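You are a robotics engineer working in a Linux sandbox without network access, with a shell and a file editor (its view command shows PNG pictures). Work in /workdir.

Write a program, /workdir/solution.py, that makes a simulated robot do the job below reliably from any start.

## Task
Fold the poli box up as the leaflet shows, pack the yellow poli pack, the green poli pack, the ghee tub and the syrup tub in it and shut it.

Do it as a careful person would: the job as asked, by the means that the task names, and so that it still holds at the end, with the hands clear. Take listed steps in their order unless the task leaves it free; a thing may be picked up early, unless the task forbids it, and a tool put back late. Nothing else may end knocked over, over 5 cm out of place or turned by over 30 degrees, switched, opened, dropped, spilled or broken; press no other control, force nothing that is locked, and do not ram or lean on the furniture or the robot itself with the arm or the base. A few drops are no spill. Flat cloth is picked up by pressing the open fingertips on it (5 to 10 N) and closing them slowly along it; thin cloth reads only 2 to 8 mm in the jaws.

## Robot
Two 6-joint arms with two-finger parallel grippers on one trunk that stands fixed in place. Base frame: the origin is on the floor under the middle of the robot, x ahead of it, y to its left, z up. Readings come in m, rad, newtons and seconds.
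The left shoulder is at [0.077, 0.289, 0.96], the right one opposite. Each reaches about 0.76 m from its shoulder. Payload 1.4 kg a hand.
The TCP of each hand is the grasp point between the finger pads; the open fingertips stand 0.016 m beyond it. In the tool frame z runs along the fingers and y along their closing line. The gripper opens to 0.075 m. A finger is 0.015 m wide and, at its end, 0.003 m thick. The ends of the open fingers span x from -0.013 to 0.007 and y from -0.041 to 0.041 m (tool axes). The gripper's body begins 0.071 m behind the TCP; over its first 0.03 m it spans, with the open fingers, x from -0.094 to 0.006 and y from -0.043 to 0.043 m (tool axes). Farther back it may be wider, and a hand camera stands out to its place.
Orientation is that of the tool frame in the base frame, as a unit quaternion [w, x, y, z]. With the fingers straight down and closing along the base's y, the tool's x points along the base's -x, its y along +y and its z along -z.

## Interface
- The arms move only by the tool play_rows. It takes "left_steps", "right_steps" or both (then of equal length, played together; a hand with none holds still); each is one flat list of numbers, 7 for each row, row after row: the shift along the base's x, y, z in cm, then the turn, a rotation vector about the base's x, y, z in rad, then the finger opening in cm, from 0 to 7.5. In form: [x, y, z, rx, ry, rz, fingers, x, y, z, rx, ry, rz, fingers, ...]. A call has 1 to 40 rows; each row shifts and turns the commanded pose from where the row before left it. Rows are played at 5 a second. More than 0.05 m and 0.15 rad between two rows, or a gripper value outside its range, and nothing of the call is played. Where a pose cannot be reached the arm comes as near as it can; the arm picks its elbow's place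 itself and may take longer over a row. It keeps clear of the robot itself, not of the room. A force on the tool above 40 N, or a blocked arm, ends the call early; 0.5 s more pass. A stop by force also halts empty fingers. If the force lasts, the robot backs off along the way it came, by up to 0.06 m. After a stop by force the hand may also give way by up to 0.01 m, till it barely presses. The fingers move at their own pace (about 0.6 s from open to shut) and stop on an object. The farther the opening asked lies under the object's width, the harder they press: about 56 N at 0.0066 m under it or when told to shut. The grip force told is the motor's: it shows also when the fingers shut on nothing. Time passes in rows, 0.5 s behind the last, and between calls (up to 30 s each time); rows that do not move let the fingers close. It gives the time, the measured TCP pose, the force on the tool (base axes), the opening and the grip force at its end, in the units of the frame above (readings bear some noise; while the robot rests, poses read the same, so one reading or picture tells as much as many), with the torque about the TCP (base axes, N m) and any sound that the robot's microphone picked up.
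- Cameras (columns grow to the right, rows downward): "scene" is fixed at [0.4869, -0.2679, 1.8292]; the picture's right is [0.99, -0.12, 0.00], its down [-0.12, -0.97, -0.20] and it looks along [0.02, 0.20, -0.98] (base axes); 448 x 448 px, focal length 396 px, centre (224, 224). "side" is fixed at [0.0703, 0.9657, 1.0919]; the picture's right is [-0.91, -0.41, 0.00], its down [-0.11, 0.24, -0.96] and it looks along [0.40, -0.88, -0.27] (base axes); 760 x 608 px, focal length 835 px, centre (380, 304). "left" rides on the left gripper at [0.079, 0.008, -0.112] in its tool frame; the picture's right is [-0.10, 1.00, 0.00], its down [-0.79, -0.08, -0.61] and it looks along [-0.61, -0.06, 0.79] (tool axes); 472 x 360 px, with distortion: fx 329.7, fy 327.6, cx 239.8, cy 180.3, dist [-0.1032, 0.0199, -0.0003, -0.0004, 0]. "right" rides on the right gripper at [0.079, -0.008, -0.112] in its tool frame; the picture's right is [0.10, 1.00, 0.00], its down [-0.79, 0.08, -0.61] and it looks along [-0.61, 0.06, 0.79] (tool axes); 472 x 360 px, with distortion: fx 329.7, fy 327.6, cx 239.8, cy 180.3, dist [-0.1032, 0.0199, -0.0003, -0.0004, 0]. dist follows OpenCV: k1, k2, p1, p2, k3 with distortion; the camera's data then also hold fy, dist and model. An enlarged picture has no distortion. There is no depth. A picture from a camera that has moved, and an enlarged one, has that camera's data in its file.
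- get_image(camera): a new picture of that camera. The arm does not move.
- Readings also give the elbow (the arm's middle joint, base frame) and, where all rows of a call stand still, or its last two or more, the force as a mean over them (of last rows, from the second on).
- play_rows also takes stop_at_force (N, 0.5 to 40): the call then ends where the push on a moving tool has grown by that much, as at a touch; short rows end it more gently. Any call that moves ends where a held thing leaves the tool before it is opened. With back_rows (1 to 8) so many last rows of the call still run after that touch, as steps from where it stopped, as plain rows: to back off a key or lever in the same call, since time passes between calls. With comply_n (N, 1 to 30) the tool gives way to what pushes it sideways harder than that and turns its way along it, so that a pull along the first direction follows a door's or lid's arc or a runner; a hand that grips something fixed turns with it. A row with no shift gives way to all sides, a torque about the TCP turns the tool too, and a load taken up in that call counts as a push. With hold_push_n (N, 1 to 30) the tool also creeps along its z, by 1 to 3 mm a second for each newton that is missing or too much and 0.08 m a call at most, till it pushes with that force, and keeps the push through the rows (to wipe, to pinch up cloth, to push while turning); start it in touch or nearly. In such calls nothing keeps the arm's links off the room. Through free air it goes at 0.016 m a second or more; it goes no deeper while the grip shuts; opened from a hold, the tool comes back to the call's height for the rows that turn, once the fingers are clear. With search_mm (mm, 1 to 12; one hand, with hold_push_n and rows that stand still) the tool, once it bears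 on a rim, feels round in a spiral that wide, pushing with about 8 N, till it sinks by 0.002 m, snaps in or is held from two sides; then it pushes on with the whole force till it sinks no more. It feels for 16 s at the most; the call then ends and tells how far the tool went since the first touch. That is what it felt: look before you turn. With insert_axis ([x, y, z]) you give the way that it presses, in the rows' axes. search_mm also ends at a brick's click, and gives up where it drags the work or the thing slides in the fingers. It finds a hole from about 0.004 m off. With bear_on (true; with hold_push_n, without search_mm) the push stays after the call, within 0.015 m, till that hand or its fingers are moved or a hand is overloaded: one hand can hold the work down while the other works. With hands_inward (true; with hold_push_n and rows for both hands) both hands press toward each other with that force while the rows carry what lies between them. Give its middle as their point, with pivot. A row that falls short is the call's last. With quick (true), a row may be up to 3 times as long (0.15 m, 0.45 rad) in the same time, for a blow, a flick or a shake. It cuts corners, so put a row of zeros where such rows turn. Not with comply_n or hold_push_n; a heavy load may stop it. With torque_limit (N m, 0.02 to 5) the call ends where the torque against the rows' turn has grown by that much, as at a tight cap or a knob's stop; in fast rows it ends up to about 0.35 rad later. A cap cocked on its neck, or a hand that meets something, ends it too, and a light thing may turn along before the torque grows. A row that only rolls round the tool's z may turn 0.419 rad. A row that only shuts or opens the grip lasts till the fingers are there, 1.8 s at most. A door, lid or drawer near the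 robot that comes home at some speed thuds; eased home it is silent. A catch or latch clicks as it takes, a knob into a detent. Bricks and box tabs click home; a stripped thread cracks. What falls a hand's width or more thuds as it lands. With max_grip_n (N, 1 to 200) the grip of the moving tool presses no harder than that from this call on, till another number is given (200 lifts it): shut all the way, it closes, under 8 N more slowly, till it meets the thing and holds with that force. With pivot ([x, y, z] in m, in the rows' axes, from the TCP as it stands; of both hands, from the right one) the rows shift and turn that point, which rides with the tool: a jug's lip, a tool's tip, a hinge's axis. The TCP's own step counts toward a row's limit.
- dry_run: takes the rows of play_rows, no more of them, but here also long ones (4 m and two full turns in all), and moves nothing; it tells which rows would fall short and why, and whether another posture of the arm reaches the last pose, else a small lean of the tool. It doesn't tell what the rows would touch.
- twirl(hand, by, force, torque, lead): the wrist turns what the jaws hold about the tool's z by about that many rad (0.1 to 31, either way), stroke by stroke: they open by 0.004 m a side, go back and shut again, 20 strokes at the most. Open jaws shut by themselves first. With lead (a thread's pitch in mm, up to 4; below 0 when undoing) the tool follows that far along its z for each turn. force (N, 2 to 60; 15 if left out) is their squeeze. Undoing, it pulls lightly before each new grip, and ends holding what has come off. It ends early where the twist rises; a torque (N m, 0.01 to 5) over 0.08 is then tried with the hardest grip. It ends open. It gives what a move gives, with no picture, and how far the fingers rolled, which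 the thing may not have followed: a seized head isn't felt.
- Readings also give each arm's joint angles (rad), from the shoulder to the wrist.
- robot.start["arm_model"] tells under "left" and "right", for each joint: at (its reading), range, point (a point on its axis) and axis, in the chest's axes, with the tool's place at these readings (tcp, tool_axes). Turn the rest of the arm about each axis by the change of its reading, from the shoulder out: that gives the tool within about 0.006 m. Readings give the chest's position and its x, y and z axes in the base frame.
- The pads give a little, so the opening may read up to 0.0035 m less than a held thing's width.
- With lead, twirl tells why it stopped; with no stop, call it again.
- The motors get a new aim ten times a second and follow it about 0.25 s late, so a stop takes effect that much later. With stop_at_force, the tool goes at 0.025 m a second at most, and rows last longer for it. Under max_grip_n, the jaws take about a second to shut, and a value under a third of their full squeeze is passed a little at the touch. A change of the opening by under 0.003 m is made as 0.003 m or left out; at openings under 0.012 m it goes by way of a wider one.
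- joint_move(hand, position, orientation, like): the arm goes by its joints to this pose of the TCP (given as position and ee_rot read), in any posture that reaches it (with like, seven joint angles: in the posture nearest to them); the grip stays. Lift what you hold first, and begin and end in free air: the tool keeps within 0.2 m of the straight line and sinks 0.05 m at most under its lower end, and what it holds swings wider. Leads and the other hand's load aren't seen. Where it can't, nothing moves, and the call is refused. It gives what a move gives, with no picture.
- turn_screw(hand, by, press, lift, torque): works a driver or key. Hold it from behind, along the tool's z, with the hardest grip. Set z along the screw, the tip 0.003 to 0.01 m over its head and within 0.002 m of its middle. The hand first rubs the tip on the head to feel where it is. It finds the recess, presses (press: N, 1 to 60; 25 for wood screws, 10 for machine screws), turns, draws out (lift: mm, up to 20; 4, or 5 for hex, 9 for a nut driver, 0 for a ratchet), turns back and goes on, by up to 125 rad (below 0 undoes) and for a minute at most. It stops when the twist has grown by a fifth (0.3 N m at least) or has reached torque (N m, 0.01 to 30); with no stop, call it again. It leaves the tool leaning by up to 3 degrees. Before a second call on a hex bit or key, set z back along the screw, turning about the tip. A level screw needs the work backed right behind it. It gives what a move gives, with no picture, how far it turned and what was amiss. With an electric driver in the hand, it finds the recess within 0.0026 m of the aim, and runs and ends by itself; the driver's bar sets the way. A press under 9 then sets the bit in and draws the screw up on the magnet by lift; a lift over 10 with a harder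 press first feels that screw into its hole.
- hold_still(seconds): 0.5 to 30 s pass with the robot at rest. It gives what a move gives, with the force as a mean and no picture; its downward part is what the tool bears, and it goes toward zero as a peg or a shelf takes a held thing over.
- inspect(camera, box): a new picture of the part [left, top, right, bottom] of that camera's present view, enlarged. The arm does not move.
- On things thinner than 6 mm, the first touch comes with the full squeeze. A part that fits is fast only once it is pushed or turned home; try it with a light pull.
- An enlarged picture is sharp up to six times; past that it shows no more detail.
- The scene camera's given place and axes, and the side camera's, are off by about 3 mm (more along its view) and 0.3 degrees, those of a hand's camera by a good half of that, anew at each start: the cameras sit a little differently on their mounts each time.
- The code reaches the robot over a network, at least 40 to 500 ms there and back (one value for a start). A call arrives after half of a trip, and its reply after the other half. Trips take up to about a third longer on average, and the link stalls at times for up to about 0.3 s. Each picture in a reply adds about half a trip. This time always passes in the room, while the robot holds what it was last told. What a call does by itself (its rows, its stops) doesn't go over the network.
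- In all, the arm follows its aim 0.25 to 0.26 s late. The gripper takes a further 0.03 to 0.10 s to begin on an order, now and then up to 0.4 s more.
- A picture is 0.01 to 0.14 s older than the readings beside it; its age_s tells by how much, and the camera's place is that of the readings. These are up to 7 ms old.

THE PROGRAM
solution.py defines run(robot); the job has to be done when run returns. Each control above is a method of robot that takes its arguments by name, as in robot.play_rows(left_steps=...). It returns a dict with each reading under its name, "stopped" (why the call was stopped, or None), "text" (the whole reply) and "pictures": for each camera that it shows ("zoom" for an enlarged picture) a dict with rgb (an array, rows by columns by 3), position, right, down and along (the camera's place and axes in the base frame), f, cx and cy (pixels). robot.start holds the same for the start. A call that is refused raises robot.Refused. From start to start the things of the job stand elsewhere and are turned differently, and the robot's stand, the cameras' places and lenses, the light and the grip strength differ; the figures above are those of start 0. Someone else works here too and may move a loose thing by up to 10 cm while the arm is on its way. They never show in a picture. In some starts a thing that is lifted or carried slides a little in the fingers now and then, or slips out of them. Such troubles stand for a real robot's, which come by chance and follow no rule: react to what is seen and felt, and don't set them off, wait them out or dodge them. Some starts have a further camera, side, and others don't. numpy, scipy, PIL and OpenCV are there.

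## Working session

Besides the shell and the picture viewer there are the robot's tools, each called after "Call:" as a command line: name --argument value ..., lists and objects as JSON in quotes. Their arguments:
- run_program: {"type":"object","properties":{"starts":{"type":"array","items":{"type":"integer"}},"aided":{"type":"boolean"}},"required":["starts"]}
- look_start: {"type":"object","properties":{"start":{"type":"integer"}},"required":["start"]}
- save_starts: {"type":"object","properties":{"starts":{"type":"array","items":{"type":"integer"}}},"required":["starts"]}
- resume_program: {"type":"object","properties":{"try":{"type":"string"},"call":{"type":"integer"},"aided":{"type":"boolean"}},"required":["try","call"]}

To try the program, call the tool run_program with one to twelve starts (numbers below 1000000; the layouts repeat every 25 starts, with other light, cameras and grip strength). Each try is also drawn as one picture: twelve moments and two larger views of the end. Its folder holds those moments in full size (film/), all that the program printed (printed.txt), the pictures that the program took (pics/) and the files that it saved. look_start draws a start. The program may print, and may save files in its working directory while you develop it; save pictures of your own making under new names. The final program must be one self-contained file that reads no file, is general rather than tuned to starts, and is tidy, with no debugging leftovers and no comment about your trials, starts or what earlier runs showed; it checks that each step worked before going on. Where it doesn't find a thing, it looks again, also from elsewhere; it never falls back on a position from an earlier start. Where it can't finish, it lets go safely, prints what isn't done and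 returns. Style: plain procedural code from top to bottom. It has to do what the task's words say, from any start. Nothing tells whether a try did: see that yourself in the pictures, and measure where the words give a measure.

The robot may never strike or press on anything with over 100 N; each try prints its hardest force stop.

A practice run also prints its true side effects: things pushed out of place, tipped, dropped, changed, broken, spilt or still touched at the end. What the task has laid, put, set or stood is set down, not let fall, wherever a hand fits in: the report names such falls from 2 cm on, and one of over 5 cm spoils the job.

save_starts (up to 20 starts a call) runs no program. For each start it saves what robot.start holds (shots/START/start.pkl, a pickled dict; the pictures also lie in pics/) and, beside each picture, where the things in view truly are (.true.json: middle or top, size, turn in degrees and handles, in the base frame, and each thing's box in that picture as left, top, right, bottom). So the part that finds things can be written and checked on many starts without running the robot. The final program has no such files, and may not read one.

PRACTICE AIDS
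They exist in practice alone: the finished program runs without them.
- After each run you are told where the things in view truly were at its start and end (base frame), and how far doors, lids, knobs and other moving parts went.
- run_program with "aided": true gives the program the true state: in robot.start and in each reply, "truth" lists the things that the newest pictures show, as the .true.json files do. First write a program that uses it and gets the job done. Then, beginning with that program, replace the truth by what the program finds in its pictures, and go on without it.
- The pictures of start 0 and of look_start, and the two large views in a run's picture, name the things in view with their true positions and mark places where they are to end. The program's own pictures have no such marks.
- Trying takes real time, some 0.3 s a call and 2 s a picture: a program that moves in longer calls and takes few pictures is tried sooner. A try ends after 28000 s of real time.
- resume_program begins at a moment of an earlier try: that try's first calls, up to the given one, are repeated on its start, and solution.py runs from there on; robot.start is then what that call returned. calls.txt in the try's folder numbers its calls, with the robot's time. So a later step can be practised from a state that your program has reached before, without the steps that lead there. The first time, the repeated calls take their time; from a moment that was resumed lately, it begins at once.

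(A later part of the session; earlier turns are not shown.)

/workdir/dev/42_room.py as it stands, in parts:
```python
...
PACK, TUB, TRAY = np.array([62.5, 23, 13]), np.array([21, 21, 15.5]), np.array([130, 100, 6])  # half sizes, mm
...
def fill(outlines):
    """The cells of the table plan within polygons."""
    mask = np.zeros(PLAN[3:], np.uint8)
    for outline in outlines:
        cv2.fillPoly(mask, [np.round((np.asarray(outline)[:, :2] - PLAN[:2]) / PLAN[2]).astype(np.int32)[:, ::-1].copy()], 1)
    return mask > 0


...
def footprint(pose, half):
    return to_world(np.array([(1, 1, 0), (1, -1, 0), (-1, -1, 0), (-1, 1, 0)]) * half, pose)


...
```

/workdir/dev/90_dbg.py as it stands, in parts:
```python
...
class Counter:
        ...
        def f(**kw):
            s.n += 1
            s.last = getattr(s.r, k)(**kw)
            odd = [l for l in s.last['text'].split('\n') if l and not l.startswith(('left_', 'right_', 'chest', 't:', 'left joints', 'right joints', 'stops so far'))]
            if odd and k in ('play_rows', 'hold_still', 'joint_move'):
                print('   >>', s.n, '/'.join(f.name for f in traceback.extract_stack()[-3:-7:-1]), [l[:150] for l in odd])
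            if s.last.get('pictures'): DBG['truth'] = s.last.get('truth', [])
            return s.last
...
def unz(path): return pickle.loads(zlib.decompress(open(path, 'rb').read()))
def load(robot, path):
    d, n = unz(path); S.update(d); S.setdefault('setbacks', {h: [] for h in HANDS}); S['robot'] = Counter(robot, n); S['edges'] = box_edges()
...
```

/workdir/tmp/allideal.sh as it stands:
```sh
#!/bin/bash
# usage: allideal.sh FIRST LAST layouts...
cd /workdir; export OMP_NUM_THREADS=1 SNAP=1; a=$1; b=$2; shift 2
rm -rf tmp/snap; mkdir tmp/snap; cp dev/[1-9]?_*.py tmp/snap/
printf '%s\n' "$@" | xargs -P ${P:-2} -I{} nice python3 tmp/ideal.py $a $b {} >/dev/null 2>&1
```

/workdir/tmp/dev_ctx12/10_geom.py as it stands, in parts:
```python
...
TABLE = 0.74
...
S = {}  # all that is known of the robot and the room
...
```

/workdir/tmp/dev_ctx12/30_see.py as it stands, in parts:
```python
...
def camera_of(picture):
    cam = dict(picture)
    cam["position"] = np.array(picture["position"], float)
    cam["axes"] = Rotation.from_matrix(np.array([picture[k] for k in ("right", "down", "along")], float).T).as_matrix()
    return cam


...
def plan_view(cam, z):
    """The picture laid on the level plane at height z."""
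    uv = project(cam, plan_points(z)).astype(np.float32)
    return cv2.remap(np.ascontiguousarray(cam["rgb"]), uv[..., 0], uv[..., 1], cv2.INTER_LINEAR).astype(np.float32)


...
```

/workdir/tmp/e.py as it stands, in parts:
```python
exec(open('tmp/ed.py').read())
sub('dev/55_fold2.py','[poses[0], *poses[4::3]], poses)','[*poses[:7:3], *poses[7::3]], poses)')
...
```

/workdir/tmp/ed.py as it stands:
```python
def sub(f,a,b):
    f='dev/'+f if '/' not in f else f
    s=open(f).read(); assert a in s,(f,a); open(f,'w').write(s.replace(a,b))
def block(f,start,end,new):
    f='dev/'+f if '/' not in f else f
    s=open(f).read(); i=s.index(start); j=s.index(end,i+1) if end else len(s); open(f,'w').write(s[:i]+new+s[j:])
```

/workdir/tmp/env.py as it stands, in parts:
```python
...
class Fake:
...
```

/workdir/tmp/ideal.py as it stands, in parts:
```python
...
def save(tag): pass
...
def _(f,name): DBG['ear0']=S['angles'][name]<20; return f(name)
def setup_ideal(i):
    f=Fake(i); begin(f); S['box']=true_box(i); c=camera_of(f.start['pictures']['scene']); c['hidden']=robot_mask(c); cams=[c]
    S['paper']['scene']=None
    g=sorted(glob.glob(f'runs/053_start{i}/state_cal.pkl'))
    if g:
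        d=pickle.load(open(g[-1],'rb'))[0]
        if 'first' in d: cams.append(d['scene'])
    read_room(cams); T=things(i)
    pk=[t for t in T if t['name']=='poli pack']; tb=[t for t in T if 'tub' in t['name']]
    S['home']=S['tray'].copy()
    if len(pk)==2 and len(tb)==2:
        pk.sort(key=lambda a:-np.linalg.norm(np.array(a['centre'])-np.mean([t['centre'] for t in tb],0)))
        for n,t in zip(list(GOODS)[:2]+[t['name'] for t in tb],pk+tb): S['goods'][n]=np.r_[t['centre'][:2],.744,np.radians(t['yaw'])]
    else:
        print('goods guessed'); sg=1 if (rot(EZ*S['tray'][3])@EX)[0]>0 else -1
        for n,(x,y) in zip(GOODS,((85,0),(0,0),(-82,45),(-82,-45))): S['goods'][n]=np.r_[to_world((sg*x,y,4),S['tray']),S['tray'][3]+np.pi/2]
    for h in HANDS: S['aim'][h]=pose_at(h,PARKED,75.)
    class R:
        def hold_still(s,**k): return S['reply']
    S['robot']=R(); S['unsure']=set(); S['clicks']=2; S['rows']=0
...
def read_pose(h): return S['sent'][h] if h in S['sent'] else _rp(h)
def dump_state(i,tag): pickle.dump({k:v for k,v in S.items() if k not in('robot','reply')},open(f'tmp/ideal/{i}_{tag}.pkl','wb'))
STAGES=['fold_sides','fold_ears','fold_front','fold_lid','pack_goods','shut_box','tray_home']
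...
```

View /workdir/tmp/a.png

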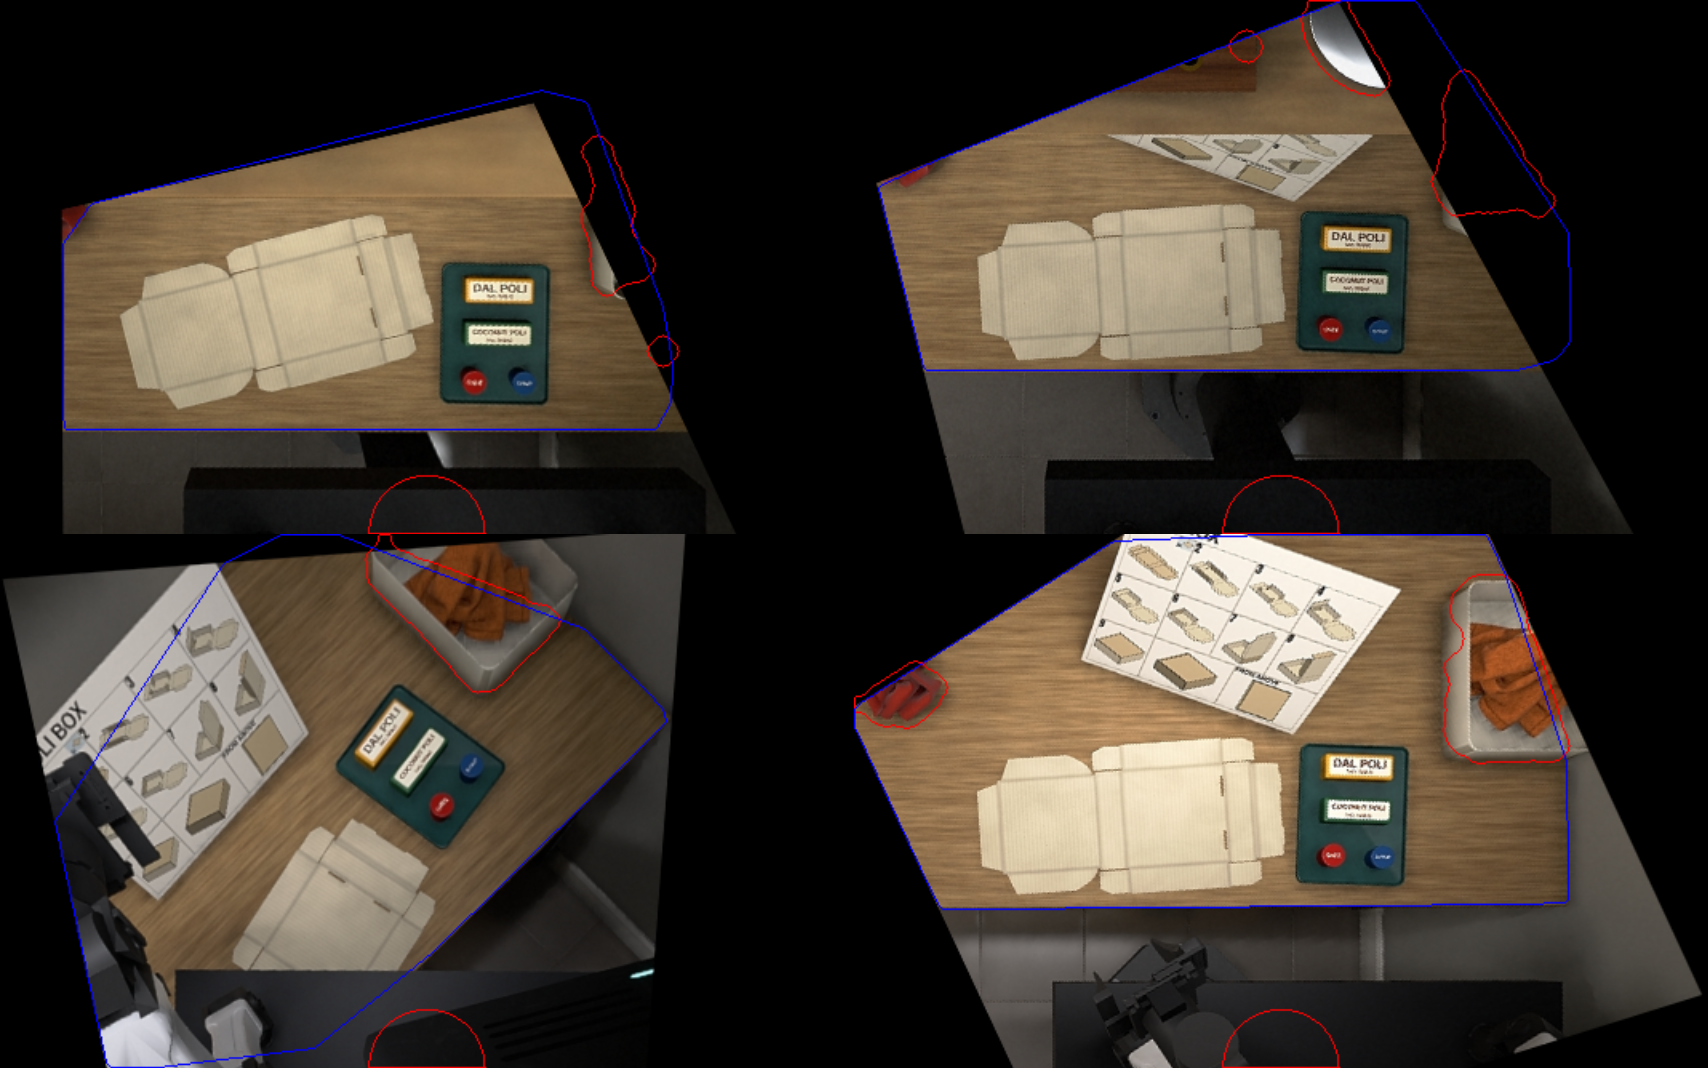

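```bash
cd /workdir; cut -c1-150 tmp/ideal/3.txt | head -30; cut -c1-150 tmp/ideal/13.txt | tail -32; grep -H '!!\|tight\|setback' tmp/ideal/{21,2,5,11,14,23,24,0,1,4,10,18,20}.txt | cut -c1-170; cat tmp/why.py
```

```text
=== layout 3 [401, 271, 36] [615, -28, 32]
pry 
  ready [401, 271, 36] merit 70 l c0 [-112, 0, 1] t3 r-27 None cpu 0
lift_side LS=88 LFE=-15 LBE=-15
  slide tray [615, -28, 32] -> [655, -128, 42]
setback: there is no room for it
pry 
  ready [401, 271, 36] merit 52 l c0 [112, 0, 1] t3 r-54 None cpu 0
   !! hit leaflet left move/_/g/pry -2
lift_side RS=88 RFE=-15 RBE=-15
  slide box [401, 271, 36] -> [401, 91, 36]
  ready [401, 91, 36] merit 36 l c6 [100, 29, 22] t21 r-39 r c8 [-35, -20, 8] t45 r85 cpu 1
pry 
  slide box [401, 91, 36] -> [441, 151, 36]
  ready [441, 151, 36] merit 70 l c0 [-112, 0, 1] t3 r-14 None cpu 1
lift_side LS=88 LFE=-15 LBE=-15
setback: there is no room for it
pry 
  ready [441, 151, 36] merit 70 l c0 [-112, 0, 1] t3 r-14 None cpu 0
lift_side LS=88 LFE=-15 LBE=-15
setback: there is no room for it
pry 
  ready [441, 151, 36] merit 70 l c0 [-112, 0, 1] t3 r-14 None cpu 0
lift_side LS=88 LFE=-15 LBE=-15
setback: there is no room for it
pry 
  ready [441, 151, 36] merit 70 l c0 [-112, 0, 1] t3 r-14 None cpu 0
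lift_side LS=88 LFE=-15 LBE=-15
setback: there is no room for it
pry 
pry 
  ready [416, 100, 57] merit 70 l c0 [-112, 0, 1] t3 r12 None cpu 0
lift_side LS=88 LFE=-15 LBE=-15
  slide box [416, 100, 57] -> [396, 80, 27]
  ready [396, 80, 27] merit 23 r c11 [-100, 40, 23] t33 r107 l c7 [15, 85, 7] t35 r71 cpu 5
-- fold_sides 15s rows 962
roll_and_hold LFE=86
  ready [396, 80, 27] merit 69 r c0 [-101, -125, 31] t1 r107 l c1 [60, 260, 5] t0 r0 cpu 0
roll_and_hold RBE=86
  ready [396, 80, 27] merit 69 l c0 [103, 134, 31] t1 r-64 r c1 [-60, -180, 5] t0 r0 cpu 0
roll_and_hold RFE=86
  slide box [396, 80, 27] -> [336, 60, 17]
  ready [336, 60, 17] merit 69 r c0 [103, -134, 31] t1 r-84 l c1 [60, 190, 5] t0 r0 cpu 2
roll_and_hold LBE=86
  slide box [336, 60, 17] -> [456, 140, 57]
  ready [456, 140, 57] merit 58 r c5 [-101, 125, 31] t14 r-102 l c5 [60, 125, 7] t35 r29 cpu 2
-- fold_ears 9s rows 1880
pinch_and_turn FW=20
setback: there is no room for it
pinch_and_turn FW=20
setback: there is no room for it
pinch_and_turn FW=20
setback: there is no room for it
pinch_and_turn FW=20
setback: there is no room for it
pinch_and_turn FW=20
setback: there is no room for it
pinch_and_turn FW=20
setback: there is no room for it
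pinch_and_turn FW=20
setback: there is no room for it
TROUBLE the front wall's tabs are not home
tmp/ideal/2.txt:   !! reach left tuck_flap/shut_lid/attempt/_ 78 79 [67. 77. 14. 94. 92. 53.]
tmp/ideal/2.txt:   !! reach left tuck_flap/shut_lid/attempt/_ 0 3 [67. 77. 14. 94. 92. 53.]
tmp/ideal/2.txt:   !! reach left tuck_flap/shut_lid/attempt/_ 0 3 [67. 77. 14. 94. 92. 53.]
tmp/ideal/2.txt:   !! reach left tuck_flap/shut_lid/attempt/_ 5 6 [68. 78. 14. 95. 93. 54.]
tmp/ideal/2.txt:   !! reach left tuck_flap/shut_lid/attempt/_ 0 3 [68. 78. 14. 94. 93. 54.]
tmp/ideal/2.txt:   !! reach left tuck_flap/shut_lid/attempt/_ 0 3 [68. 78. 14. 91. 91. 54.]
tmp/ideal/2.txt:   !! reach left tuck_flap/shut_lid/attempt/_ 0 3 [67. 78. 14. 88. 89. 53.]
tmp/ideal/2.txt:   !! reach left tuck_flap/shut_lid/attempt/_ 2 3 [68. 78. 14. 87. 88. 54.]
tmp/ideal/2.txt:   !! reach left tuck_flap/shut_lid/attempt/_ 2 3 [68. 78. 14. 87. 89. 54.]
tmp/ideal/2.txt:   !! reach left tuck_flap/shut_lid/attempt/_ 0 3 [68. 79. 14. 86. 88. 54.]
tmp/ideal/2.txt:   !! reach left tuck_flap/shut_lid/attempt/_ 0 4 [67. 80. 14. 81. 85. 53.]
tmp/ideal/2.txt:   !! hit shelf left tuck_flap/shut_lid/attempt/_ -7
tmp/ideal/2.txt:   !! reach left tuck_flap/shut_lid/attempt/_ 0 7 [66. 81. 14. 76. 82. 52.]
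tmp/ideal/2.txt:   !! hit shelf left tuck_flap/shut_lid/attempt/_ -7
tmp/ideal/2.txt:   !! reach left tuck_flap/shut_lid/attempt/_ 2 3 [66. 80. 14. 80. 84. 52.]
tmp/ideal/2.txt:   !! hit shelf left tuck_flap/shut_lid/attempt/_ -6
tmp/ideal/2.txt:   !! reach left tuck_flap/shut_lid/attempt/_ 2 3 [67. 80. 14. 88. 91. 53.]
tmp/ideal/2.txt:   !! hit shelf left tuck_flap/shut_lid/attempt/_ -4
tmp/ideal/2.txt:   !! reach left tuck_flap/shut_lid/attempt/_ 3 4 [68. 81. 14. 89. 92. 54.]
tmp/ideal/2.txt:   !! hit shelf left tuck_flap/shut_lid/attempt/_ -9
tmp/ideal/2.txt:   !! reach left tuck_flap/shut_lid/attempt/_ 0 3 [68. 81. 14. 89. 92. 54.]
tmp/ideal/2.txt:   !! hit shelf left tuck_flap/shut_lid/attempt/_ -16
tmp/ideal/2.txt:   !! reach left move/_/g/shut_lid 12 13 [68. 78. 14. 92. 92. 54.]
tmp/ideal/2.txt:   !! hit shelf left move/_/g/shut_lid -16
tmp/ideal/2.txt:   !! arms move/_/g/shut_lid -40
tmp/ideal/2.txt:tight travel left -50.23893880844116
tmp/ideal/2.txt:   !! reach left travel/park/attempt/_ 0 51 [68. 77. 14. 87. 91. 54.]
tmp/ideal/2.txt:   !! arms travel/park/attempt/_ -50
tmp/ideal/5.txt:   !! arms move/_/g/shut_lid -61
tmp/ideal/5.txt:   !! arms travel/park/attempt/_ -41
tmp/ideal/11.txt:   !! reach left tuck_flap/shut_lid/attempt/_ 108 109 [39. 78. 14. 93. 92. 63.]
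tmp/ideal/11.txt:   !! hit right right tuck_flap/shut_lid/attempt/_ -87
tmp/ideal/11.txt:   !! hit right right move/_/g/shut_lid -87
tmp/ideal/11.txt:   !! reach left tuck_flap/shut_lid/attempt/_ 0 3 [39. 78. 14. 93. 92. 63.]
tmp/ideal/11.txt:   !! hit right right tuck_flap/shut_lid/attempt/_ -87
tmp/ideal/11.txt:   !! hit right right move/_/g/shut_lid -87
tmp/ideal/11.txt:   !! reach left tuck_flap/shut_lid/attempt/_ 0 3 [39. 78. 14. 93. 92. 63.]
tmp/ideal/11.txt:   !! hit right right tuck_flap/shut_lid/attempt/_ -87
tmp/ideal/11.txt:   !! reach left tuck_flap/shut_lid/attempt/_ 5 6 [39. 79. 14. 94. 93. 63.]
tmp/ideal/11.txt:   !! hit right right tuck_flap/shut_lid/attempt/_ -87
tmp/ideal/11.txt:   !! reach left tuck_flap/shut_lid/attempt/_ 0 3 [39. 79. 14. 93. 92. 63.]
tmp/ideal/11.txt:   !! hit right right tuck_flap/shut_lid/attempt/_ -87
tmp/ideal/11.txt:   !! reach left tuck_flap/shut_lid/attempt/_ 0 3 [39. 79. 14. 90. 91. 63.]
tmp/ideal/11.txt:   !! hit right right tuck_flap/shut_lid/attempt/_ -87
tmp/ideal/11.txt:   !! reach left tuck_flap/shut_lid/attempt/_ 0 3 [39. 79. 14. 87. 89. 63.]
tmp/ideal/11.txt:   !! hit right right tuck_flap/shut_lid/attempt/_ -87
tmp/ideal/11.txt:   !! reach left tuck_flap/shut_lid/attempt/_ 2 3 [39. 80. 14. 85. 89. 63.]
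tmp/ideal/11.txt:   !! hit right right tuck_flap/shut_lid/attempt/_ -87
tmp/ideal/11.txt:   !! reach left tuck_flap/shut_lid/attempt/_ 2 3 [39. 80. 14. 86. 89. 63.]
tmp/ideal/11.txt:   !! hit right right tuck_flap/shut_lid/attempt/_ -87
tmp/ideal/11.txt:   !! reach left tuck_flap/shut_lid/attempt/_ 0 3 [39. 80. 14. 84. 88. 63.]
tmp/ideal/11.txt:   !! hit right right tuck_flap/shut_lid/attempt/_ -87
tmp/ideal/11.txt:   !! reach left tuck_flap/shut_lid/attempt/_ 0 4 [38. 81. 14. 79. 86. 63.]
tmp/ideal/11.txt:   !! hit right right tuck_flap/shut_lid/attempt/_ -87
tmp/ideal/11.txt:   !! reach left tuck_flap/shut_lid/attempt/_ 0 6 [38. 82. 14. 74. 84. 62.]
tmp/ideal/11.txt:   !! hit right right tuck_flap/shut_lid/attempt/_ -87
tmp/ideal/11.txt:   !! reach left tuck_flap/shut_lid/attempt/_ 2 3 [38. 82. 14. 78. 86. 62.]
tmp/ideal/11.txt:   !! hit right right tuck_flap/shut_lid/attempt/_ -87
tmp/ideal/11.txt:   !! reach left tuck_flap/shut_lid/attempt/_ 2 3 [39. 82. 14. 87. 90. 63.]
tmp/ideal/11.txt:   !! hit right right tuck_flap/shut_lid/attempt/_ -87
tmp/ideal/11.txt:   !! reach left tuck_flap/shut_lid/attempt/_ 2 3 [39. 82. 14. 88. 91. 63.]
tmp/ideal/11.txt:   !! hit right right tuck_flap/shut_lid/attempt/_ -87
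tmp/ideal/11.txt:   !! reach left tuck_flap/shut_lid/attempt/_ 0 3 [39. 82. 14. 88. 91. 63.]
tmp/ideal/11.txt:   !! hit right right tuck_flap/shut_lid/attempt/_ -87
tmp/ideal/11.txt:   !! hit right right move/_/g/shut_lid -87
tmp/ideal/11.txt:   !! reach left move/_/g/shut_lid 13 14 [39. 80. 14. 91. 91. 63.]
tmp/ideal/11.txt:   !! hit right right move/_/g/shut_lid -87
tmp/ideal/11.txt:   !! arms move/_/g/shut_lid -67
tmp/ideal/11.txt:   !! reach left travel/park/attempt/_ 0 42 [39. 78. 14. 86. 91. 63.]
tmp/ideal/11.txt:   !! arms travel/park/attempt/_ -52
tmp/ideal/14.txt:   !! arms move/_/g/shut_lid -33
tmp/ideal/14.txt:   !! arms travel/park/attempt/_ -15
tmp/ideal/23.txt:   !! reach left tuck_flap/shut_lid/attempt/_ 73 74 [ 73.  75.  14.  82. 108.  48.]
tmp/ideal/23.txt:   !! hit shelf right tuck_flap/shut_lid/attempt/_ -3
tmp/ideal/23.txt:   !! hit shelf right move/_/g/shut_lid -3
tmp/ideal/23.txt:   !! reach left tuck_flap/shut_lid/attempt/_ 0 3 [ 73.  75.  14.  82. 108.  48.]
tmp/ideal/23.txt:   !! hit shelf right tuck_flap/shut_lid/attempt/_ -3
tmp/ideal/23.txt:   !! hit shelf right move/_/g/shut_lid -3
tmp/ideal/23.txt:   !! reach left tuck_flap/shut_lid/attempt/_ 0 3 [ 73.  75.  14.  82. 108.  48.]
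tmp/ideal/23.txt:   !! hit shelf right tuck_flap/shut_lid/attempt/_ -3
tmp/ideal/23.txt:   !! reach left tuck_flap/shut_lid/attempt/_ 5 6 [ 74.  76.  14.  83. 109.  48.]
tmp/ideal/23.txt:   !! hit shelf left tuck_flap/shut_lid/attempt/_ -9
tmp/ideal/23.txt:   !! hit shelf right tuck_flap/shut_lid/attempt/_ -3
tmp/ideal/23.txt:   !! reach left tuck_flap/shut_lid/attempt/_ 0 3 [ 74.  76.  14.  82. 108.  48.]
tmp/ideal/23.txt:   !! hit shelf left tuck_flap/shut_lid/attempt/_ -9
tmp/ideal/23.txt:   !! hit shelf right tuck_flap/shut_lid/attempt/_ -3
tmp/ideal/23.txt:   !! reach left tuck_flap/shut_lid/attempt/_ 0 3 [ 73.  76.  14.  79. 106.  48.]
tmp/ideal/23.txt:   !! hit shelf left tuck_flap/shut_lid/attempt/_ -9
tmp/ideal/23.txt:   !! hit shelf right tuck_flap/shut_lid/attempt/_ -3
tmp/ideal/23.txt:   !! reach left tuck_flap/shut_lid/attempt/_ 0 3 [ 73.  76.  14.  77. 104.  48.]
tmp/ideal/23.txt:   !! hit shelf left tuck_flap/shut_lid/attempt/_ -11
tmp/ideal/23.txt:   !! hit shelf right tuck_flap/shut_lid/attempt/_ -3
tmp/ideal/23.txt:   !! reach left tuck_flap/shut_lid/attempt/_ 2 3 [ 73.  77.  14.  75. 103.  49.]
tmp/ideal/23.txt:   !! hit shelf left tuck_flap/shut_lid/attempt/_ -14
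tmp/ideal/23.txt:   !! hit shelf right tuck_flap/shut_lid/attempt/_ -3
tmp/ideal/23.txt:   !! reach left tuck_flap/shut_lid/attempt/_ 2 3 [ 74.  77.  14.  76. 104.  49.]
tmp/ideal/23.txt:   !! hit shelf left tuck_flap/shut_lid/attempt/_ -17
tmp/ideal/23.txt:   !! hit shelf right tuck_flap/shut_lid/attempt/_ -3
tmp/ideal/23.txt:   !! reach left tuck_flap/shut_lid/attempt/_ 0 3 [ 74.  77.  14.  74. 103.  49.]
tmp/ideal/23.txt:   !! hit shelf left tuck_flap/shut_lid/attempt/_ -24
tmp/ideal/23.txt:   !! hit shelf right tuck_flap/shut_lid/attempt/_ -3
tmp/ideal/23.txt:   !! reach left tuck_flap/shut_lid/attempt/_ 0 4 [ 72.  79.  14.  69. 100.  49.]
tmp/ideal/23.txt:   !! hit shelf left tuck_flap/shut_lid/attempt/_ -38
tmp/ideal/23.txt:   !! hit shelf right tuck_flap/shut_lid/attempt/_ -3
tmp/ideal/23.txt:   !! hit shelf left tuck_flap/shut_lid/attempt/_ -37
tmp/ideal/23.txt:   !! hit shelf right tuck_flap/shut_lid/attempt/_ -3
tmp/ideal/23.txt:   !! hit shelf left tuck_flap/shut_lid/attempt/_ -36
tmp/ideal/23.txt:   !! hit shelf right tuck_flap/shut_lid/attempt/_ -3
tmp/ideal/23.txt:   !! reach left tuck_flap/shut_lid/attempt/_ 2 3 [ 73.  79.  14.  76. 106.  48.]
tmp/ideal/23.txt:   !! hit shelf left tuck_flap/shut_lid/attempt/_ -33
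tmp/ideal/23.txt:   !! hit shelf right tuck_flap/shut_lid/attempt/_ -3
tmp/ideal/23.txt:   !! reach left tuck_flap/shut_lid/attempt/_ 2 3 [ 74.  80.  14.  77. 107.  48.]
tmp/ideal/23.txt:   !! hit shelf left tuck_flap/shut_lid/attempt/_ -39
tmp/ideal/23.txt:   !! hit shelf right tuck_flap/shut_lid/attempt/_ -3
tmp/ideal/23.txt:   !! reach left tuck_flap/shut_lid/attempt/_ 0 3 [ 73.  80.  14.  77. 107.  48.]
tmp/ideal/23.txt:   !! hit shelf left tuck_flap/shut_lid/attempt/_ -47
tmp/ideal/23.txt:   !! hit shelf right tuck_flap/shut_lid/attempt/_ -3
tmp/ideal/23.txt:   !! hit shelf right move/_/g/shut_lid -3
tmp/ideal/23.txt:   !! reach left move/_/g/shut_lid 13 14 [ 73.  76.  14.  80. 107.  48.]
tmp/ideal/23.txt:   !! hit shelf left move/_/g/shut_lid -47
tmp/ideal/23.txt:   !! hit shelf right move/_/g/shut_lid -3
tmp/ideal/23.txt:   !! arms move/_/g/shut_lid -39
tmp/ideal/23.txt:tight travel left -37.684997230768204
tmp/ideal/23.txt:   !! reach left travel/park/attempt/_ 0 47 [ 73.  75.  14.  76. 107.  48.]
tmp/ideal/23.txt:   !! hit shelf left travel/park/attempt/_ -8
tmp/ideal/23.txt:   !! arms travel/park/attempt/_ -45
tmp/ideal/24.txt:   !! reach left tuck_flap/shut_lid/attempt/_ 89 90 [ 74.  76.  14.  84. 109.  56.]
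tmp/ideal/24.txt:   !! hit shelf left tuck_flap/shut_lid/attempt/_ -9
tmp/ideal/24.txt:   !! reach left tuck_flap/shut_lid/attempt/_ 0 3 [ 74.  76.  14.  84. 109.  56.]
tmp/ideal/24.txt:   !! hit shelf left tuck_flap/shut_lid/attempt/_ -9
tmp/ideal/24.txt:   !! reach left tuck_flap/shut_lid/attempt/_ 0 3 [ 74.  76.  14.  84. 109.  56.]
tmp/ideal/24.txt:   !! hit shelf left tuck_flap/shut_lid/attempt/_ -9
tmp/ideal/24.txt:   !! reach left tuck_flap/shut_lid/attempt/_ 5 6 [ 75.  77.  14.  84. 110.  57.]
tmp/ideal/24.txt:   !! hit shelf left tuck_flap/shut_lid/attempt/_ -18
tmp/ideal/24.txt:   !! reach left tuck_flap/shut_lid/attempt/_ 0 3 [ 75.  77.  14.  84. 109.  57.]
tmp/ideal/24.txt:   !! hit shelf left tuck_flap/shut_lid/attempt/_ -18
tmp/ideal/24.txt:   !! reach left tuck_flap/shut_lid/attempt/_ 0 3 [ 74.  77.  14.  81. 108.  56.]
tmp/ideal/24.txt:   !! hit shelf left tuck_flap/shut_lid/attempt/_ -19
tmp/ideal/24.txt:   !! reach left tuck_flap/shut_lid/attempt/_ 0 3 [ 74.  77.  14.  78. 106.  57.]
tmp/ideal/24.txt:   !! hit shelf left tuck_flap/shut_lid/attempt/_ -21
tmp/ideal/24.txt:   !! reach left tuck_flap/shut_lid/attempt/_ 2 3 [ 74.  78.  14.  76. 105.  57.]
tmp/ideal/24.txt:   !! hit shelf left tuck_flap/shut_lid/attempt/_ -23
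tmp/ideal/24.txt:   !! reach left tuck_flap/shut_lid/attempt/_ 2 3 [ 75.  78.  14.  77. 106.  57.]
tmp/ideal/24.txt:   !! hit shelf left tuck_flap/shut_lid/attempt/_ -26
tmp/ideal/24.txt:   !! reach left tuck_flap/shut_lid/attempt/_ 0 3 [ 74.  78.  14.  75. 105.  57.]
tmp/ideal/24.txt:   !! hit shelf left tuck_flap/shut_lid/attempt/_ -33
tmp/ideal/24.txt:   !! reach left tuck_flap/shut_lid/attempt/_ 0 4 [ 73.  79.  14.  70. 102.  57.]
tmp/ideal/24.txt:   !! hit shelf left tuck_flap/shut_lid/attempt/_ -43
tmp/ideal/24.txt:   !! reach left tuck_flap/shut_lid/attempt/_ 0 6 [ 73.  81.  14.  65. 100.  57.]
tmp/ideal/24.txt:   !! hit shelf left tuck_flap/shut_lid/attempt/_ -43
tmp/ideal/24.txt:   !! reach left tuck_flap/shut_lid/attempt/_ 2 3 [ 73.  80.  14.  69. 102.  56.]
tmp/ideal/24.txt:   !! hit shelf left tuck_flap/shut_lid/attempt/_ -41
tmp/ideal/24.txt:   !! reach left tuck_flap/shut_lid/attempt/_ 2 3 [ 74.  80.  14.  78. 107.  56.]
tmp/ideal/24.txt:   !! hit shelf left tuck_flap/shut_lid/attempt/_ -41
tmp/ideal/24.txt:   !! reach left tuck_flap/shut_lid/attempt/_ 2 3 [ 74.  80.  14.  79. 108.  56.]
tmp/ideal/24.txt:   !! hit shelf left tuck_flap/shut_lid/attempt/_ -47
tmp/ideal/24.txt:   !! reach left tuck_flap/shut_lid/attempt/_ 0 3 [ 74.  81.  14.  78. 108.  56.]
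tmp/ideal/24.txt:   !! hit shelf left tuck_flap/shut_lid/attempt/_ -54
tmp/ideal/24.txt:   !! reach left move/_/g/shut_lid 12 13 [ 74.  77.  14.  82. 108.  56.]
tmp/ideal/24.txt:   !! hit shelf left move/_/g/shut_lid -54
tmp/ideal/24.txt:   !! arms move/_/g/shut_lid -63
tmp/ideal/24.txt:tight travel left -53.77157932519913
tmp/ideal/24.txt:   !! reach left travel/park/attempt/_ 0 50 [ 74.  77.  14.  76. 109.  56.]
tmp/ideal/24.txt:   !! hit shelf left travel/park/attempt/_ -19
tmp/ideal/24.txt:   !! arms travel/park/attempt/_ -62
tmp/ideal/0.txt:   !! arms move/_/g/shut_lid -39
tmp/ideal/0.txt:   !! arms travel/park/attempt/_ -27
def why(job, n=3, holds=False):
    J=job(); works,solids=(J[2],J[3]) if holds else J[:2]
    if len(J)>4: print(' room',elbow_room(S['box'][None],swept(J[4:])), [ (k,round(((placed(swept(J[4:]),S['box'][None])@A.T-b).max(-1).min()/MM))) for k,(A,b) in {'shelf':SHELF,**S['room']}.items()])
    out=[]
    for o in works:
        hand=o[1]; p,R,opening,load=stacked([o[2]])
        q, room = inverse(hand, p, R)
        command = q + (jacobian(hand, q) @ load[..., None])[..., 0] / STIFFNESS
        room = np.minimum(room, np.minimum(command - S["ranges"][hand][:, 0], S["ranges"][hand][:, 1] - command).min(-1))
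        middles, sent = balls(hand, q, opening), balls(hand, command, opening)
        g={'joint':np.minimum((room-.03)*.25,(room>.03)-.5),'table':np.delete(middles[..., 2] - RADII, TIP_BALLS, -1).min(-1) - TABLE + 0.012,'offset':2 * (0.1 - np.linalg.norm(forward(hand, command)[0] - p, axis=-1)),'shelf':np.minimum(distance(middles,SHELF),distance(sent,SHELF)-.012)}
        g.update({k:distance(middles,v) for k,v in S['room'].items()}); g.update({'s%d'%k:distance(middles,v) for k,v in enumerate(solids)})
        ua = middles[..., UPPER + 1:, :]
        own = np.linalg.norm(middles[..., FRONT_BALLS, None, :] - ua[..., None, :, :], axis=-1).min(-1)
        g['own']=(own - RADII[FRONT_BALLS]).min(-1) - 0.05
        bad=sorted([(round(v.min()/MM),k,int(v.argmin())) for k,v in g.items()])[:3]
        out.append((-(sum(min(b[0],0) for b in bad)+.01*bad[0][0]),desc(o),bad,np.degrees(q[0,bad[0][2] if bad[0][2]<q.shape[1] else 0]).round().astype(int).tolist()))
    for o in sorted(out,key=lambda e:e[0])[:n]: print('  ',*o[1:])
def trial(tag,job,**after):
    t=time.time(); r=plan(job); 
    if r[0]<52:
        m,b,o=best_station(job); print(tag,'here %.0f station %.0f'%(r[0],m),b is not None and bx(b),desc(o))
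        if b is not None and m>r[0]: S['box']=b; r=plan(job)
    print(tag,'%.0f'%r[0],desc(r[1]),desc(r[2]),'%.1fs'%(time.time()-t)); S['angles'].update({k.replace('_',' '):v for k,v in after.items()})
def at(x,y,yaw): S['box']=np.array([x*MM,y*MM,TABLE,np.radians(yaw)])
def scan(tag,job,boxes):
    b0=S['box'].copy(); out=[]
    for b in boxes:
        at(*b); r=plan(job); out.append('%s:%s'%(b,'%.0f%s'%(r[0],r[1][1][0]) if r[1] else '-'))
    S['box']=b0; print(tag,' '.join(out).replace(', ',','))
```

```bash
cd /workdir; cat dev/65_shut.py; cat dev/52_pry.py
```

```text
# ---------------------------------------------------------------- shutting

def shut_stroke(flip, lean, side):
    """The open fingers straddle the lid's end: the rear one draws the lid down, the front one tucks the flap in."""
    rest = S["angles"]["back wall"] + S["angles"]["lid"]

    def pose(total, length, pitch, down, tuck=0.0, opening=75, off=0.0):
        point, normal = on_lid(0, length, lid_state(total))
        axes = turn(EX, pitch) @ turn(EY, side) @ facing(EY, flip)
        tip = point - normal * (off + 1.5)
        held, front = tool(tip, axes, opening, (0, flip * (opening + 3) / 2, TIP), normal * down), tip - opening * flip * axes[:, 1]
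        return (*held[:3], held[3] + exerting(held, front, tuck * unit(on_lid(0, 0, lid_state(total))[0] - front))[3])

    draw, low = [], np.clip(rest, 161, 166)
    for total in np.linspace(rest, max(rest, low - 4), 8):
        pitch = np.interp(total, (60, 157), (lean, -3))
        overhang = np.radians(max(0.0, pitch + 90 - total))
        draw.append(pose(total, np.interp(total, (110, 157), (183 - 30 * np.cos(overhang), 150)), pitch, 0.5, off=30 * np.sin(overhang)))
    spare = on_panel("lid flap", (0, 367.5, 0))[1] - to_box(draw[0][0] + draw[0][1][:, 2] * TIP * MM)[1] + 37.5
    # the lid's angle, the rear tip's place on it, the tool's pitch to it, the pushes on lid and flap, the opening
    steps = [(low - 2, 146, 16, 1, 0, 75), (low, 134, 12, 1, 0, 75), (low, 136, 15, 1, 1, 64), (low, 131, 19, 1, 3, 64),
             (low, 125, 21, 1.5, 6, 64), (low, 119, 21, 2, 9, 64), (low, 113, 20, 2.5, 12, 64), (166, 113, 20, 2.5, 12, 64),
             (172, 113, 20, 2.5, 11, 64), (172, 116, 19, 2, 3, 75), (172, 122, 16, 2, 0, 75), (173, 124, 5, 3, 0, 75),
             (176, 124, 0, 7, 0, 75), (180, 124, -4, 9, 0, 75)]
    tuck = [pose(total, length, pitch + total - 180, *more) for total, length, pitch, *more in steps]
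    return [displaced(draw[0], box_axes()[:, 1] * spare / 2 * MM)] + draw, tuck


def backing_options():
    options = []
    for x in (-12, 0, 12):
        for lean in (0, 8, 16):
            for side in (-25, 0, 25):
                for roll in (-30, 0, 30, 150, 180, 210):
                    axes = turn(EX, -lean) @ turn(EY, side) @ turn(EZ, roll) @ DOWN
                    pose = tool((x, 103, 38), axes, 0, force=-EY * 10)
                    options += [(max(0, lean - 8) + abs(side) / 8 + abs(x) / 6 + (roll % 180 > 0), hand, [pose], (0, 1, 3)) for hand in HANDS]
    return options


def shut_job():
    works = []
    for flip in (-1, 1):
        for lean in (-12, 0, 15):
            for side in (-20, -10, 0, 10, 20):
                draw, tuck = strokes = shut_stroke(flip, lean, side)
                keys = [draw[0], draw[3], draw[5], tuck[1], tuck[6], tuck[8], tuck[-1]]
                works += [(max(lean, 0) / 3 + abs(side) / 2, hand, keys, strokes) for hand in HANDS]
    rest = S["angles"]["back wall"] + S["angles"]["lid"]
    return works, [], backing_options, [], *[lid_state(a) for a in np.linspace(rest, 180, 5)]


def righting(hand, pose):
    """The added load that would bring a hand to the height over the lid and to the pitch of a pose."""
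    (p, R), J = true_pose(hand), jacobian(hand, joints(hand))
    ways = np.array([[*box_axes() @ turn(EX, -15) @ EZ, 0, 0, 0], [0, 0, 0, *box_axes()[:, 0]]])
    give = J.T / STIFFNESS @ J + np.diag([4e-4] * 3 + [0.01] * 3)
    return ways.T @ np.linalg.solve(ways @ give @ ways.T, ways @ np.r_[pose[0] - p, rotvec(pose[1] @ R.T)])


def tuck_flap(hand, tuck, backing, last_try):
    """Go through the tuck step by step, and each time make up for what the hand is off. Tells whether the lid has gone down."""
    more = NO_LOAD
    for k, pose in enumerate(tuck):
        path = line(S["aim"][hand], (*pose[:3], pose[3] + more), 5, 3)
        held = line(S["aim"][other(hand)], loaded(backing, -pose[3][:3] * [1, 1, 0]), rows=len(path))
        play({hand: path, other(hand): held}, max_grip_n=200)
        ahead = (true_pose(hand)[0] - pose[0] - true_pose(other(hand))[0] + backing[0]) @ box_axes()[:, 1]
        if k < 8 and not last_try and not -0.016 < ahead < 0.03:
            return False
        more = more + 0.7 * righting(hand, pose) if k < 8 else more * 0.6
        more /= max(1, np.linalg.norm(more[:3]) / 8)
    return (true_pose(hand)[0] - tuck[-1][0])[2] < 0.01


def shut_lid(hand, strokes, hold):
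    draw, tuck = strokes
    backing, rest = (*hold[2][0][:3], NO_LOAD), dict(S["angles"])
    behind = displaced(backing, box_axes()[:, 1] * 0.02)
    travel(hand, draw[0], 200, "box")
    move(hand, *draw[1:], step=10)
    S["angles"].update(lid_state(160))
    travel(other(hand), behind, 110)
    S["angles"] = rest
    move(other(hand), backing, step=5)
    for tries in range(4):
        if tuck_flap(hand, tuck, backing, tries == 3):
            break
        move(other(hand), backing)
        shift = box_axes()[:, 1] * ((true_pose(other(hand))[0] - backing[0]) @ box_axes()[:, 1])
        backing, *tuck = (displaced(pose, shift) for pose in (backing, *tuck))
    move(hand, (*tuck[-1][:3], NO_LOAD), raised(tuck[-1], 110), step=6)
    move(other(hand), backing, behind, step=5)


def flush_job():
    """One fingertip presses the lid down till the other one comes to rest on the front wall."""
    works = []
    for flip in (-1, 1):
        for lean in (-35, -18, 0, 18, 35):
            axes = turn(EY, lean) @ facing(EY, flip)
            poses = [tool((0, -78, z + abs(lean) / 12), axes, 28, force=-EZ * force) for z, force in ((100, 0), (52, 2), (51, 14))]
            works += [(abs(lean) / 3, hand, poses, poses) for hand in HANDS]
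    return works, []


def shut_box():
    for _ in range(6):
        ajar = 180 - S["angles"]["back wall"] - S["angles"]["lid"]
        if ajar < 3:
            return
        attempt(*((flush_job, press_down) if ajar < 8 else (shut_job, shut_lid)), {"back wall": 88.0, "lid": 93.0, "lid flap": 87.0}, 44)
    raise Trouble("the lid does not stay shut")


def tray_home():
    """Put the tray back where it stood; if the box is in the way, slide that off first."""
    def off(poses):
        return np.linalg.norm((poses - S["home"]) * WAY, axis=-1)

    for _ in range(4):
        if off(S["tray"]) < 0.018:
            return
        try:
            trays, _, route = ways("tray")
            if off(trays).min() > 0.025:
                boxes, lengths, route = ways("box")
                lane = distances(fill([footprint(S["tray"] + (S["home"] - S["tray"]) * s, TRAY) for s in np.linspace(0, 1, 9)]))
                room = np.minimum(lane[cells(placed(shape_of("box"), boxes))].min(1), 25)
                slide("box", best_route(boxes, room - 30 * lengths, route))
            else:
                slide("tray", route(S["home"]))
        except Setback as reason:
            recover(reason)
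            look_at("box")
    if off(S["tray"]) > 0.04:
        raise Trouble("the tray is not back in its place")


def ears_of(side):
    return [name for name in PANELS if PANELS[name][0] == side]


def pry_poses(name, y, upright):
    """One fingertip bears on the base by the crease, while the other is squeezed against the side's edge and takes it up."""
    _, point, axis, _ = PANELS[name]
    out = np.cross(EZ, axis)
    side = np.sign(upright[:, 1] @ out)

    def pose(angle, off=0.0, up=0.0, load=1.0, spread=0.0):
        tip = on_panel(name, [139.6 * out[0], y, 0], angle) + out * off
        span = tip - [point[0] - 7 * out[0], y, CARD + angle / 28]
        axes, opening = turn(axis, np.degrees(np.arctan2(span[2], span @ out))) @ upright, np.linalg.norm(span)
        outer = turn(axis, angle) @ (EZ * min(angle / 13, 1) * TORQUE * 186 / 48 - out * 12) * (off == 0) - EZ * spread
        net = -(EZ * 20 + out * 4.5 * (off == 0)) * load
        return tool(tip - span + EZ * up, axes, opening, pad_corner(axes, -side, opening), net, np.cross(span * MM, outer))

    down = [pose(0, 6, up=12, load=0), pose(0, 6, load=0), pose(0, 6, spread=5)]
    lift = [pose(0, spread=5)] * 4 + [pose(0, spread=1)] + [pose(a) for a in np.linspace(3, 27, 9)]
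    return down, lift, [pose(27, 6, load=0.8), pose(20, 10, up=6, load=0)]


def pry_job(name):
    works = []
    for y in (-55, 0, 55):
        for flip in (-1, 1):
            for lean in (-30, -15, 0, 15, 30):
                down, lift, away = strokes = pry_poses(name, y, turn(EX, lean) @ facing(EX, flip))
                works += [(abs(lean) / 2 + abs(y) / 30, hand, [down[0], lift[0], lift[-1], away[-1]], strokes) for hand in HANDS]
    return works, panels((name, *ears_of(name)))


def side_stroke(name, y, upright):
    """A pad goes under the edge of a side that stands off the table, takes it right over and lets it back."""
    _, point, axis, _ = PANELS[name]
    out, rest = np.cross(EZ, axis), S["angles"][name]
    side = np.sign(upright[:, 1] @ out)

    def pose(angle, under, share=0.0, push=0.0, off=0.0, down=0.0):
        wedge, opening = np.interp(angle, (35, 110), (15, -12)), np.interp(angle, (95, 140), (75, 30))
        axes, M = turn(axis, -wedge) @ upright, turn(axis, angle)
        past = np.clip((angle + wedge - 85) / 10, 0, 1)
        tip = on_panel(name, [139.6 * out[0], y, 0], angle) - under * (turn(axis, max(angle, 90 - wedge)) @ out) + off * out
        torque = share * TORQUE * 186 * np.interp(angle, (40, 70, 135, 150), (1, 0.8, 0.9, 1.7))
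        return tool(tip, axes, opening, pad_corner(axes, side, opening), M @ (EZ * torque / (48 - under * past) - out * push) - EZ * down)

    gap = min(49.5 * np.sin(np.radians(rest)), 15.0)
    stroke = [pose(rest, -12, off=11), pose(rest, gap, off=10, down=3 * (gap < 15)),
              pose(rest, gap, 0, 2, down=2 * (gap < 15)), pose(rest + 3, gap, 0.2, 4 * (gap < 15))]
    stroke += [pose(a, np.interp(a, (50, 85), (gap, 15)), min(1.0, (a - rest) / (rest / 0.62 + 13 - rest)), np.interp(a, (25, 55), (4, 2.5)))
               for a in np.linspace(rest + 13, OVERFOLD + 6, 12)]
    return stroke + [pose(a, 15, (a - 90) / 85, 1) for a in (135, 115, 95)] + [pose(85, 4, off=12)]


def side_job(name):
    sign = np.sign(PANELS[name][1][0])
    works = []
    for y in (-70, -35, 0, 35, 70):
        for flip in (-1, 1):
            for lean in (-30, -15, 0, 15, 30):
                stroke = side_stroke(name, y, turn(EX, lean) @ facing(EX, flip))
                works += [(abs(lean) / 3 + abs(y) / 30, hand, [stroke[k] for k in (1, 4, 7, 10, 13, 15)], stroke) for hand in HANDS]
    places = [(max(0, -sign * x - 20) ** 2 / 90 + abs(y) / 40, x, y) for x in sign * np.array([-55, -35, -15]) for y in (-85, -55, -20, 20, 55, 85)]
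    solids = panels() + panels(**{name: 120}) + panels(**{name: OVERFOLD})
    return works, panels((name, *ears_of(name))), holds_at(places, 15, (sign * 5, 0, 0)), solids


def pry(hand, strokes, hold):
    down, lift, away = strokes
    travel(hand, down[0], 70, "box")
    move(hand, *down[1:], step=6)
    play({hand: [(p, R, 0.0, load) for p, R, _, load in lift]}, max_grip_n=14)
    S["aim"][hand] = (*S["aim"][hand][:2], gap(hand), S["aim"][hand][3])
    move(hand, *away, step=10, max_grip_n=200)


def lift_side(hand, stroke, hold):
    take_hold(hold)
    travel(hand, stroke[0], 60)
    work(hand, stroke[1:16], hold)
    S["reply"] = S["robot"].hold_still(seconds=25)
    work(hand, stroke[16:], hold, 8)


def fold_sides():
    for name in handiest(SIDES, 85, side_job):
        if S["angles"][name] < 12:
            S["angles"][name] = 0.0
            attempt(lambda: pry_job(name), pry, {})
            S["angles"][name] = 7.0
        attempt(lambda: side_job(name), lift_side, {name: 88.0, **dict.fromkeys(ears_of(name), -15.0)}, 42)
```

```bash
cd /workdir; python3 - <<'E'
exec(open('tmp/ed.py').read())
sub('dev/65_shut.py','more /= max(1, np.linalg.norm(more[:3]) / 8)','more /= max(1, np.linalg.norm(more[:3]) / 8, np.linalg.norm(more[3:]) / 1.2)')
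sub('tmp/ideal.py','def dump_state','''_tp=true_pose
def true_pose(h): return S['aim'][h][:2] if 'rows' in S else _tp(h)
def dump_state''')
sub('tmp/ideal.py','''    setup_ideal(i)
''','''    setup_ideal(i%25)
    if i>=100:
        g=sorted(glob.glob(f'runs/*_start{i}/state_*.pkz'),key=lambda f:(-int(f.split('/')[1][:3]),int(f.split('_')[-1][:-4])))
        g=[f for f in g if int(f.split('_')[-1][:-4])<90][0]; d=unz(g)[0]; print(g)
        S.update({k:v for k,v in d.items() if k not in ('reply','clicks')})
''')
E
tmp/allideal.sh 0 7 113 103; for i in 113 103; do grep -c '!!' tmp/ideal/$i.txt; grep 'slide\|TROUBLE\|DONE\|setback\|runs' tmp/ideal/$i.txt | head -14; tail -1 tmp/ideal/$i.txt; done
python3 - <<'E'
exec(open('/workdir/tmp/env.py').read())
from PIL import Image
ims=[]
for i in (3,13):
    d=pickle.load(open(f'tmp/ideal/{i}_x.pkl','rb')); S.update(d)
    v=np.clip(plan_view(camera_of(Fake(i).start['pictures']['scene']),TABLE),0,255).astype(np.uint8).copy()
    for m,c in ((S['clutter']==0,(255,0,0)),(S['top']>0,(0,0,255)),(fill([footprint(S['tray'],TRAY)]),(0,255,0)),(fill([footprint(S['box'],np.array([140,140,0]))]),(255,255,0))):
        cv2.drawContours(v,cv2.findContours(np.uint8(m),cv2.RETR_LIST,cv2.CHAIN_APPROX_NONE)[0],-1,c,1)
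    ims.append(cv2.resize(v[::-1,::-1],None,fx=1.3,fy=1.3))
Image.fromarray(np.hstack(ims)).save('tmp/a.png')
E
```

```text
0
runs/106_start113/state_52.pkz
  slide box [253, 176, 57] -> [333, 236, 57]
  slide tray [559, 13, 53] -> [639, -267, 43]
  slide box [333, 236, 57] -> [393, 96, 27]
  slide box [393, 96, 27] -> [353, 56, 17]
  slide box [353, 56, 17] -> [493, 36, 47]
  slide box [493, 36, 47] -> [493, 36, 37]
  slide box [493, 36, 37] -> [433, 36, 27]
  slide box [433, 36, 27] -> [493, -4, 97]
  slide box [493, -4, 97] -> [493, -4, 77]
  slide box [493, -4, 77] -> [413, -4, 17]
  slide box [413, -4, 17] -> [373, 36, 27]
  slide tray [639, -267, 43] -> [519, -167, 43]
  slide tray [519, -167, 43] -> [639, -267, 43]
DONE 113
1
runs/090_start103/state_45.pkz
  slide tray [613, -29, 32] -> [733, -229, -58]
setback: there is no room for it
  slide box [402, 271, 36] -> [402, 211, 36]
  slide box [402, 211, 36] -> [382, 131, 196]
  slide box [382, 131, 196] -> [402, 131, 186]
  slide box [402, 131, 186] -> [402, 131, 146]
  slide box [402, 131, 146] -> [342, 151, 216]
  slide box [342, 151, 216] -> [382, 191, 186]
  slide box [382, 191, 186] -> [382, 151, 166]
  slide box [382, 151, 166] -> [502, 11, 76]
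  slide box [502, 11, 76] -> [482, 31, 16]
  slide box [482, 31, 16] -> [322, 331, 16]
  slide tray [733, -229, -58] -> [433, 71, -58]
DONE 103
```

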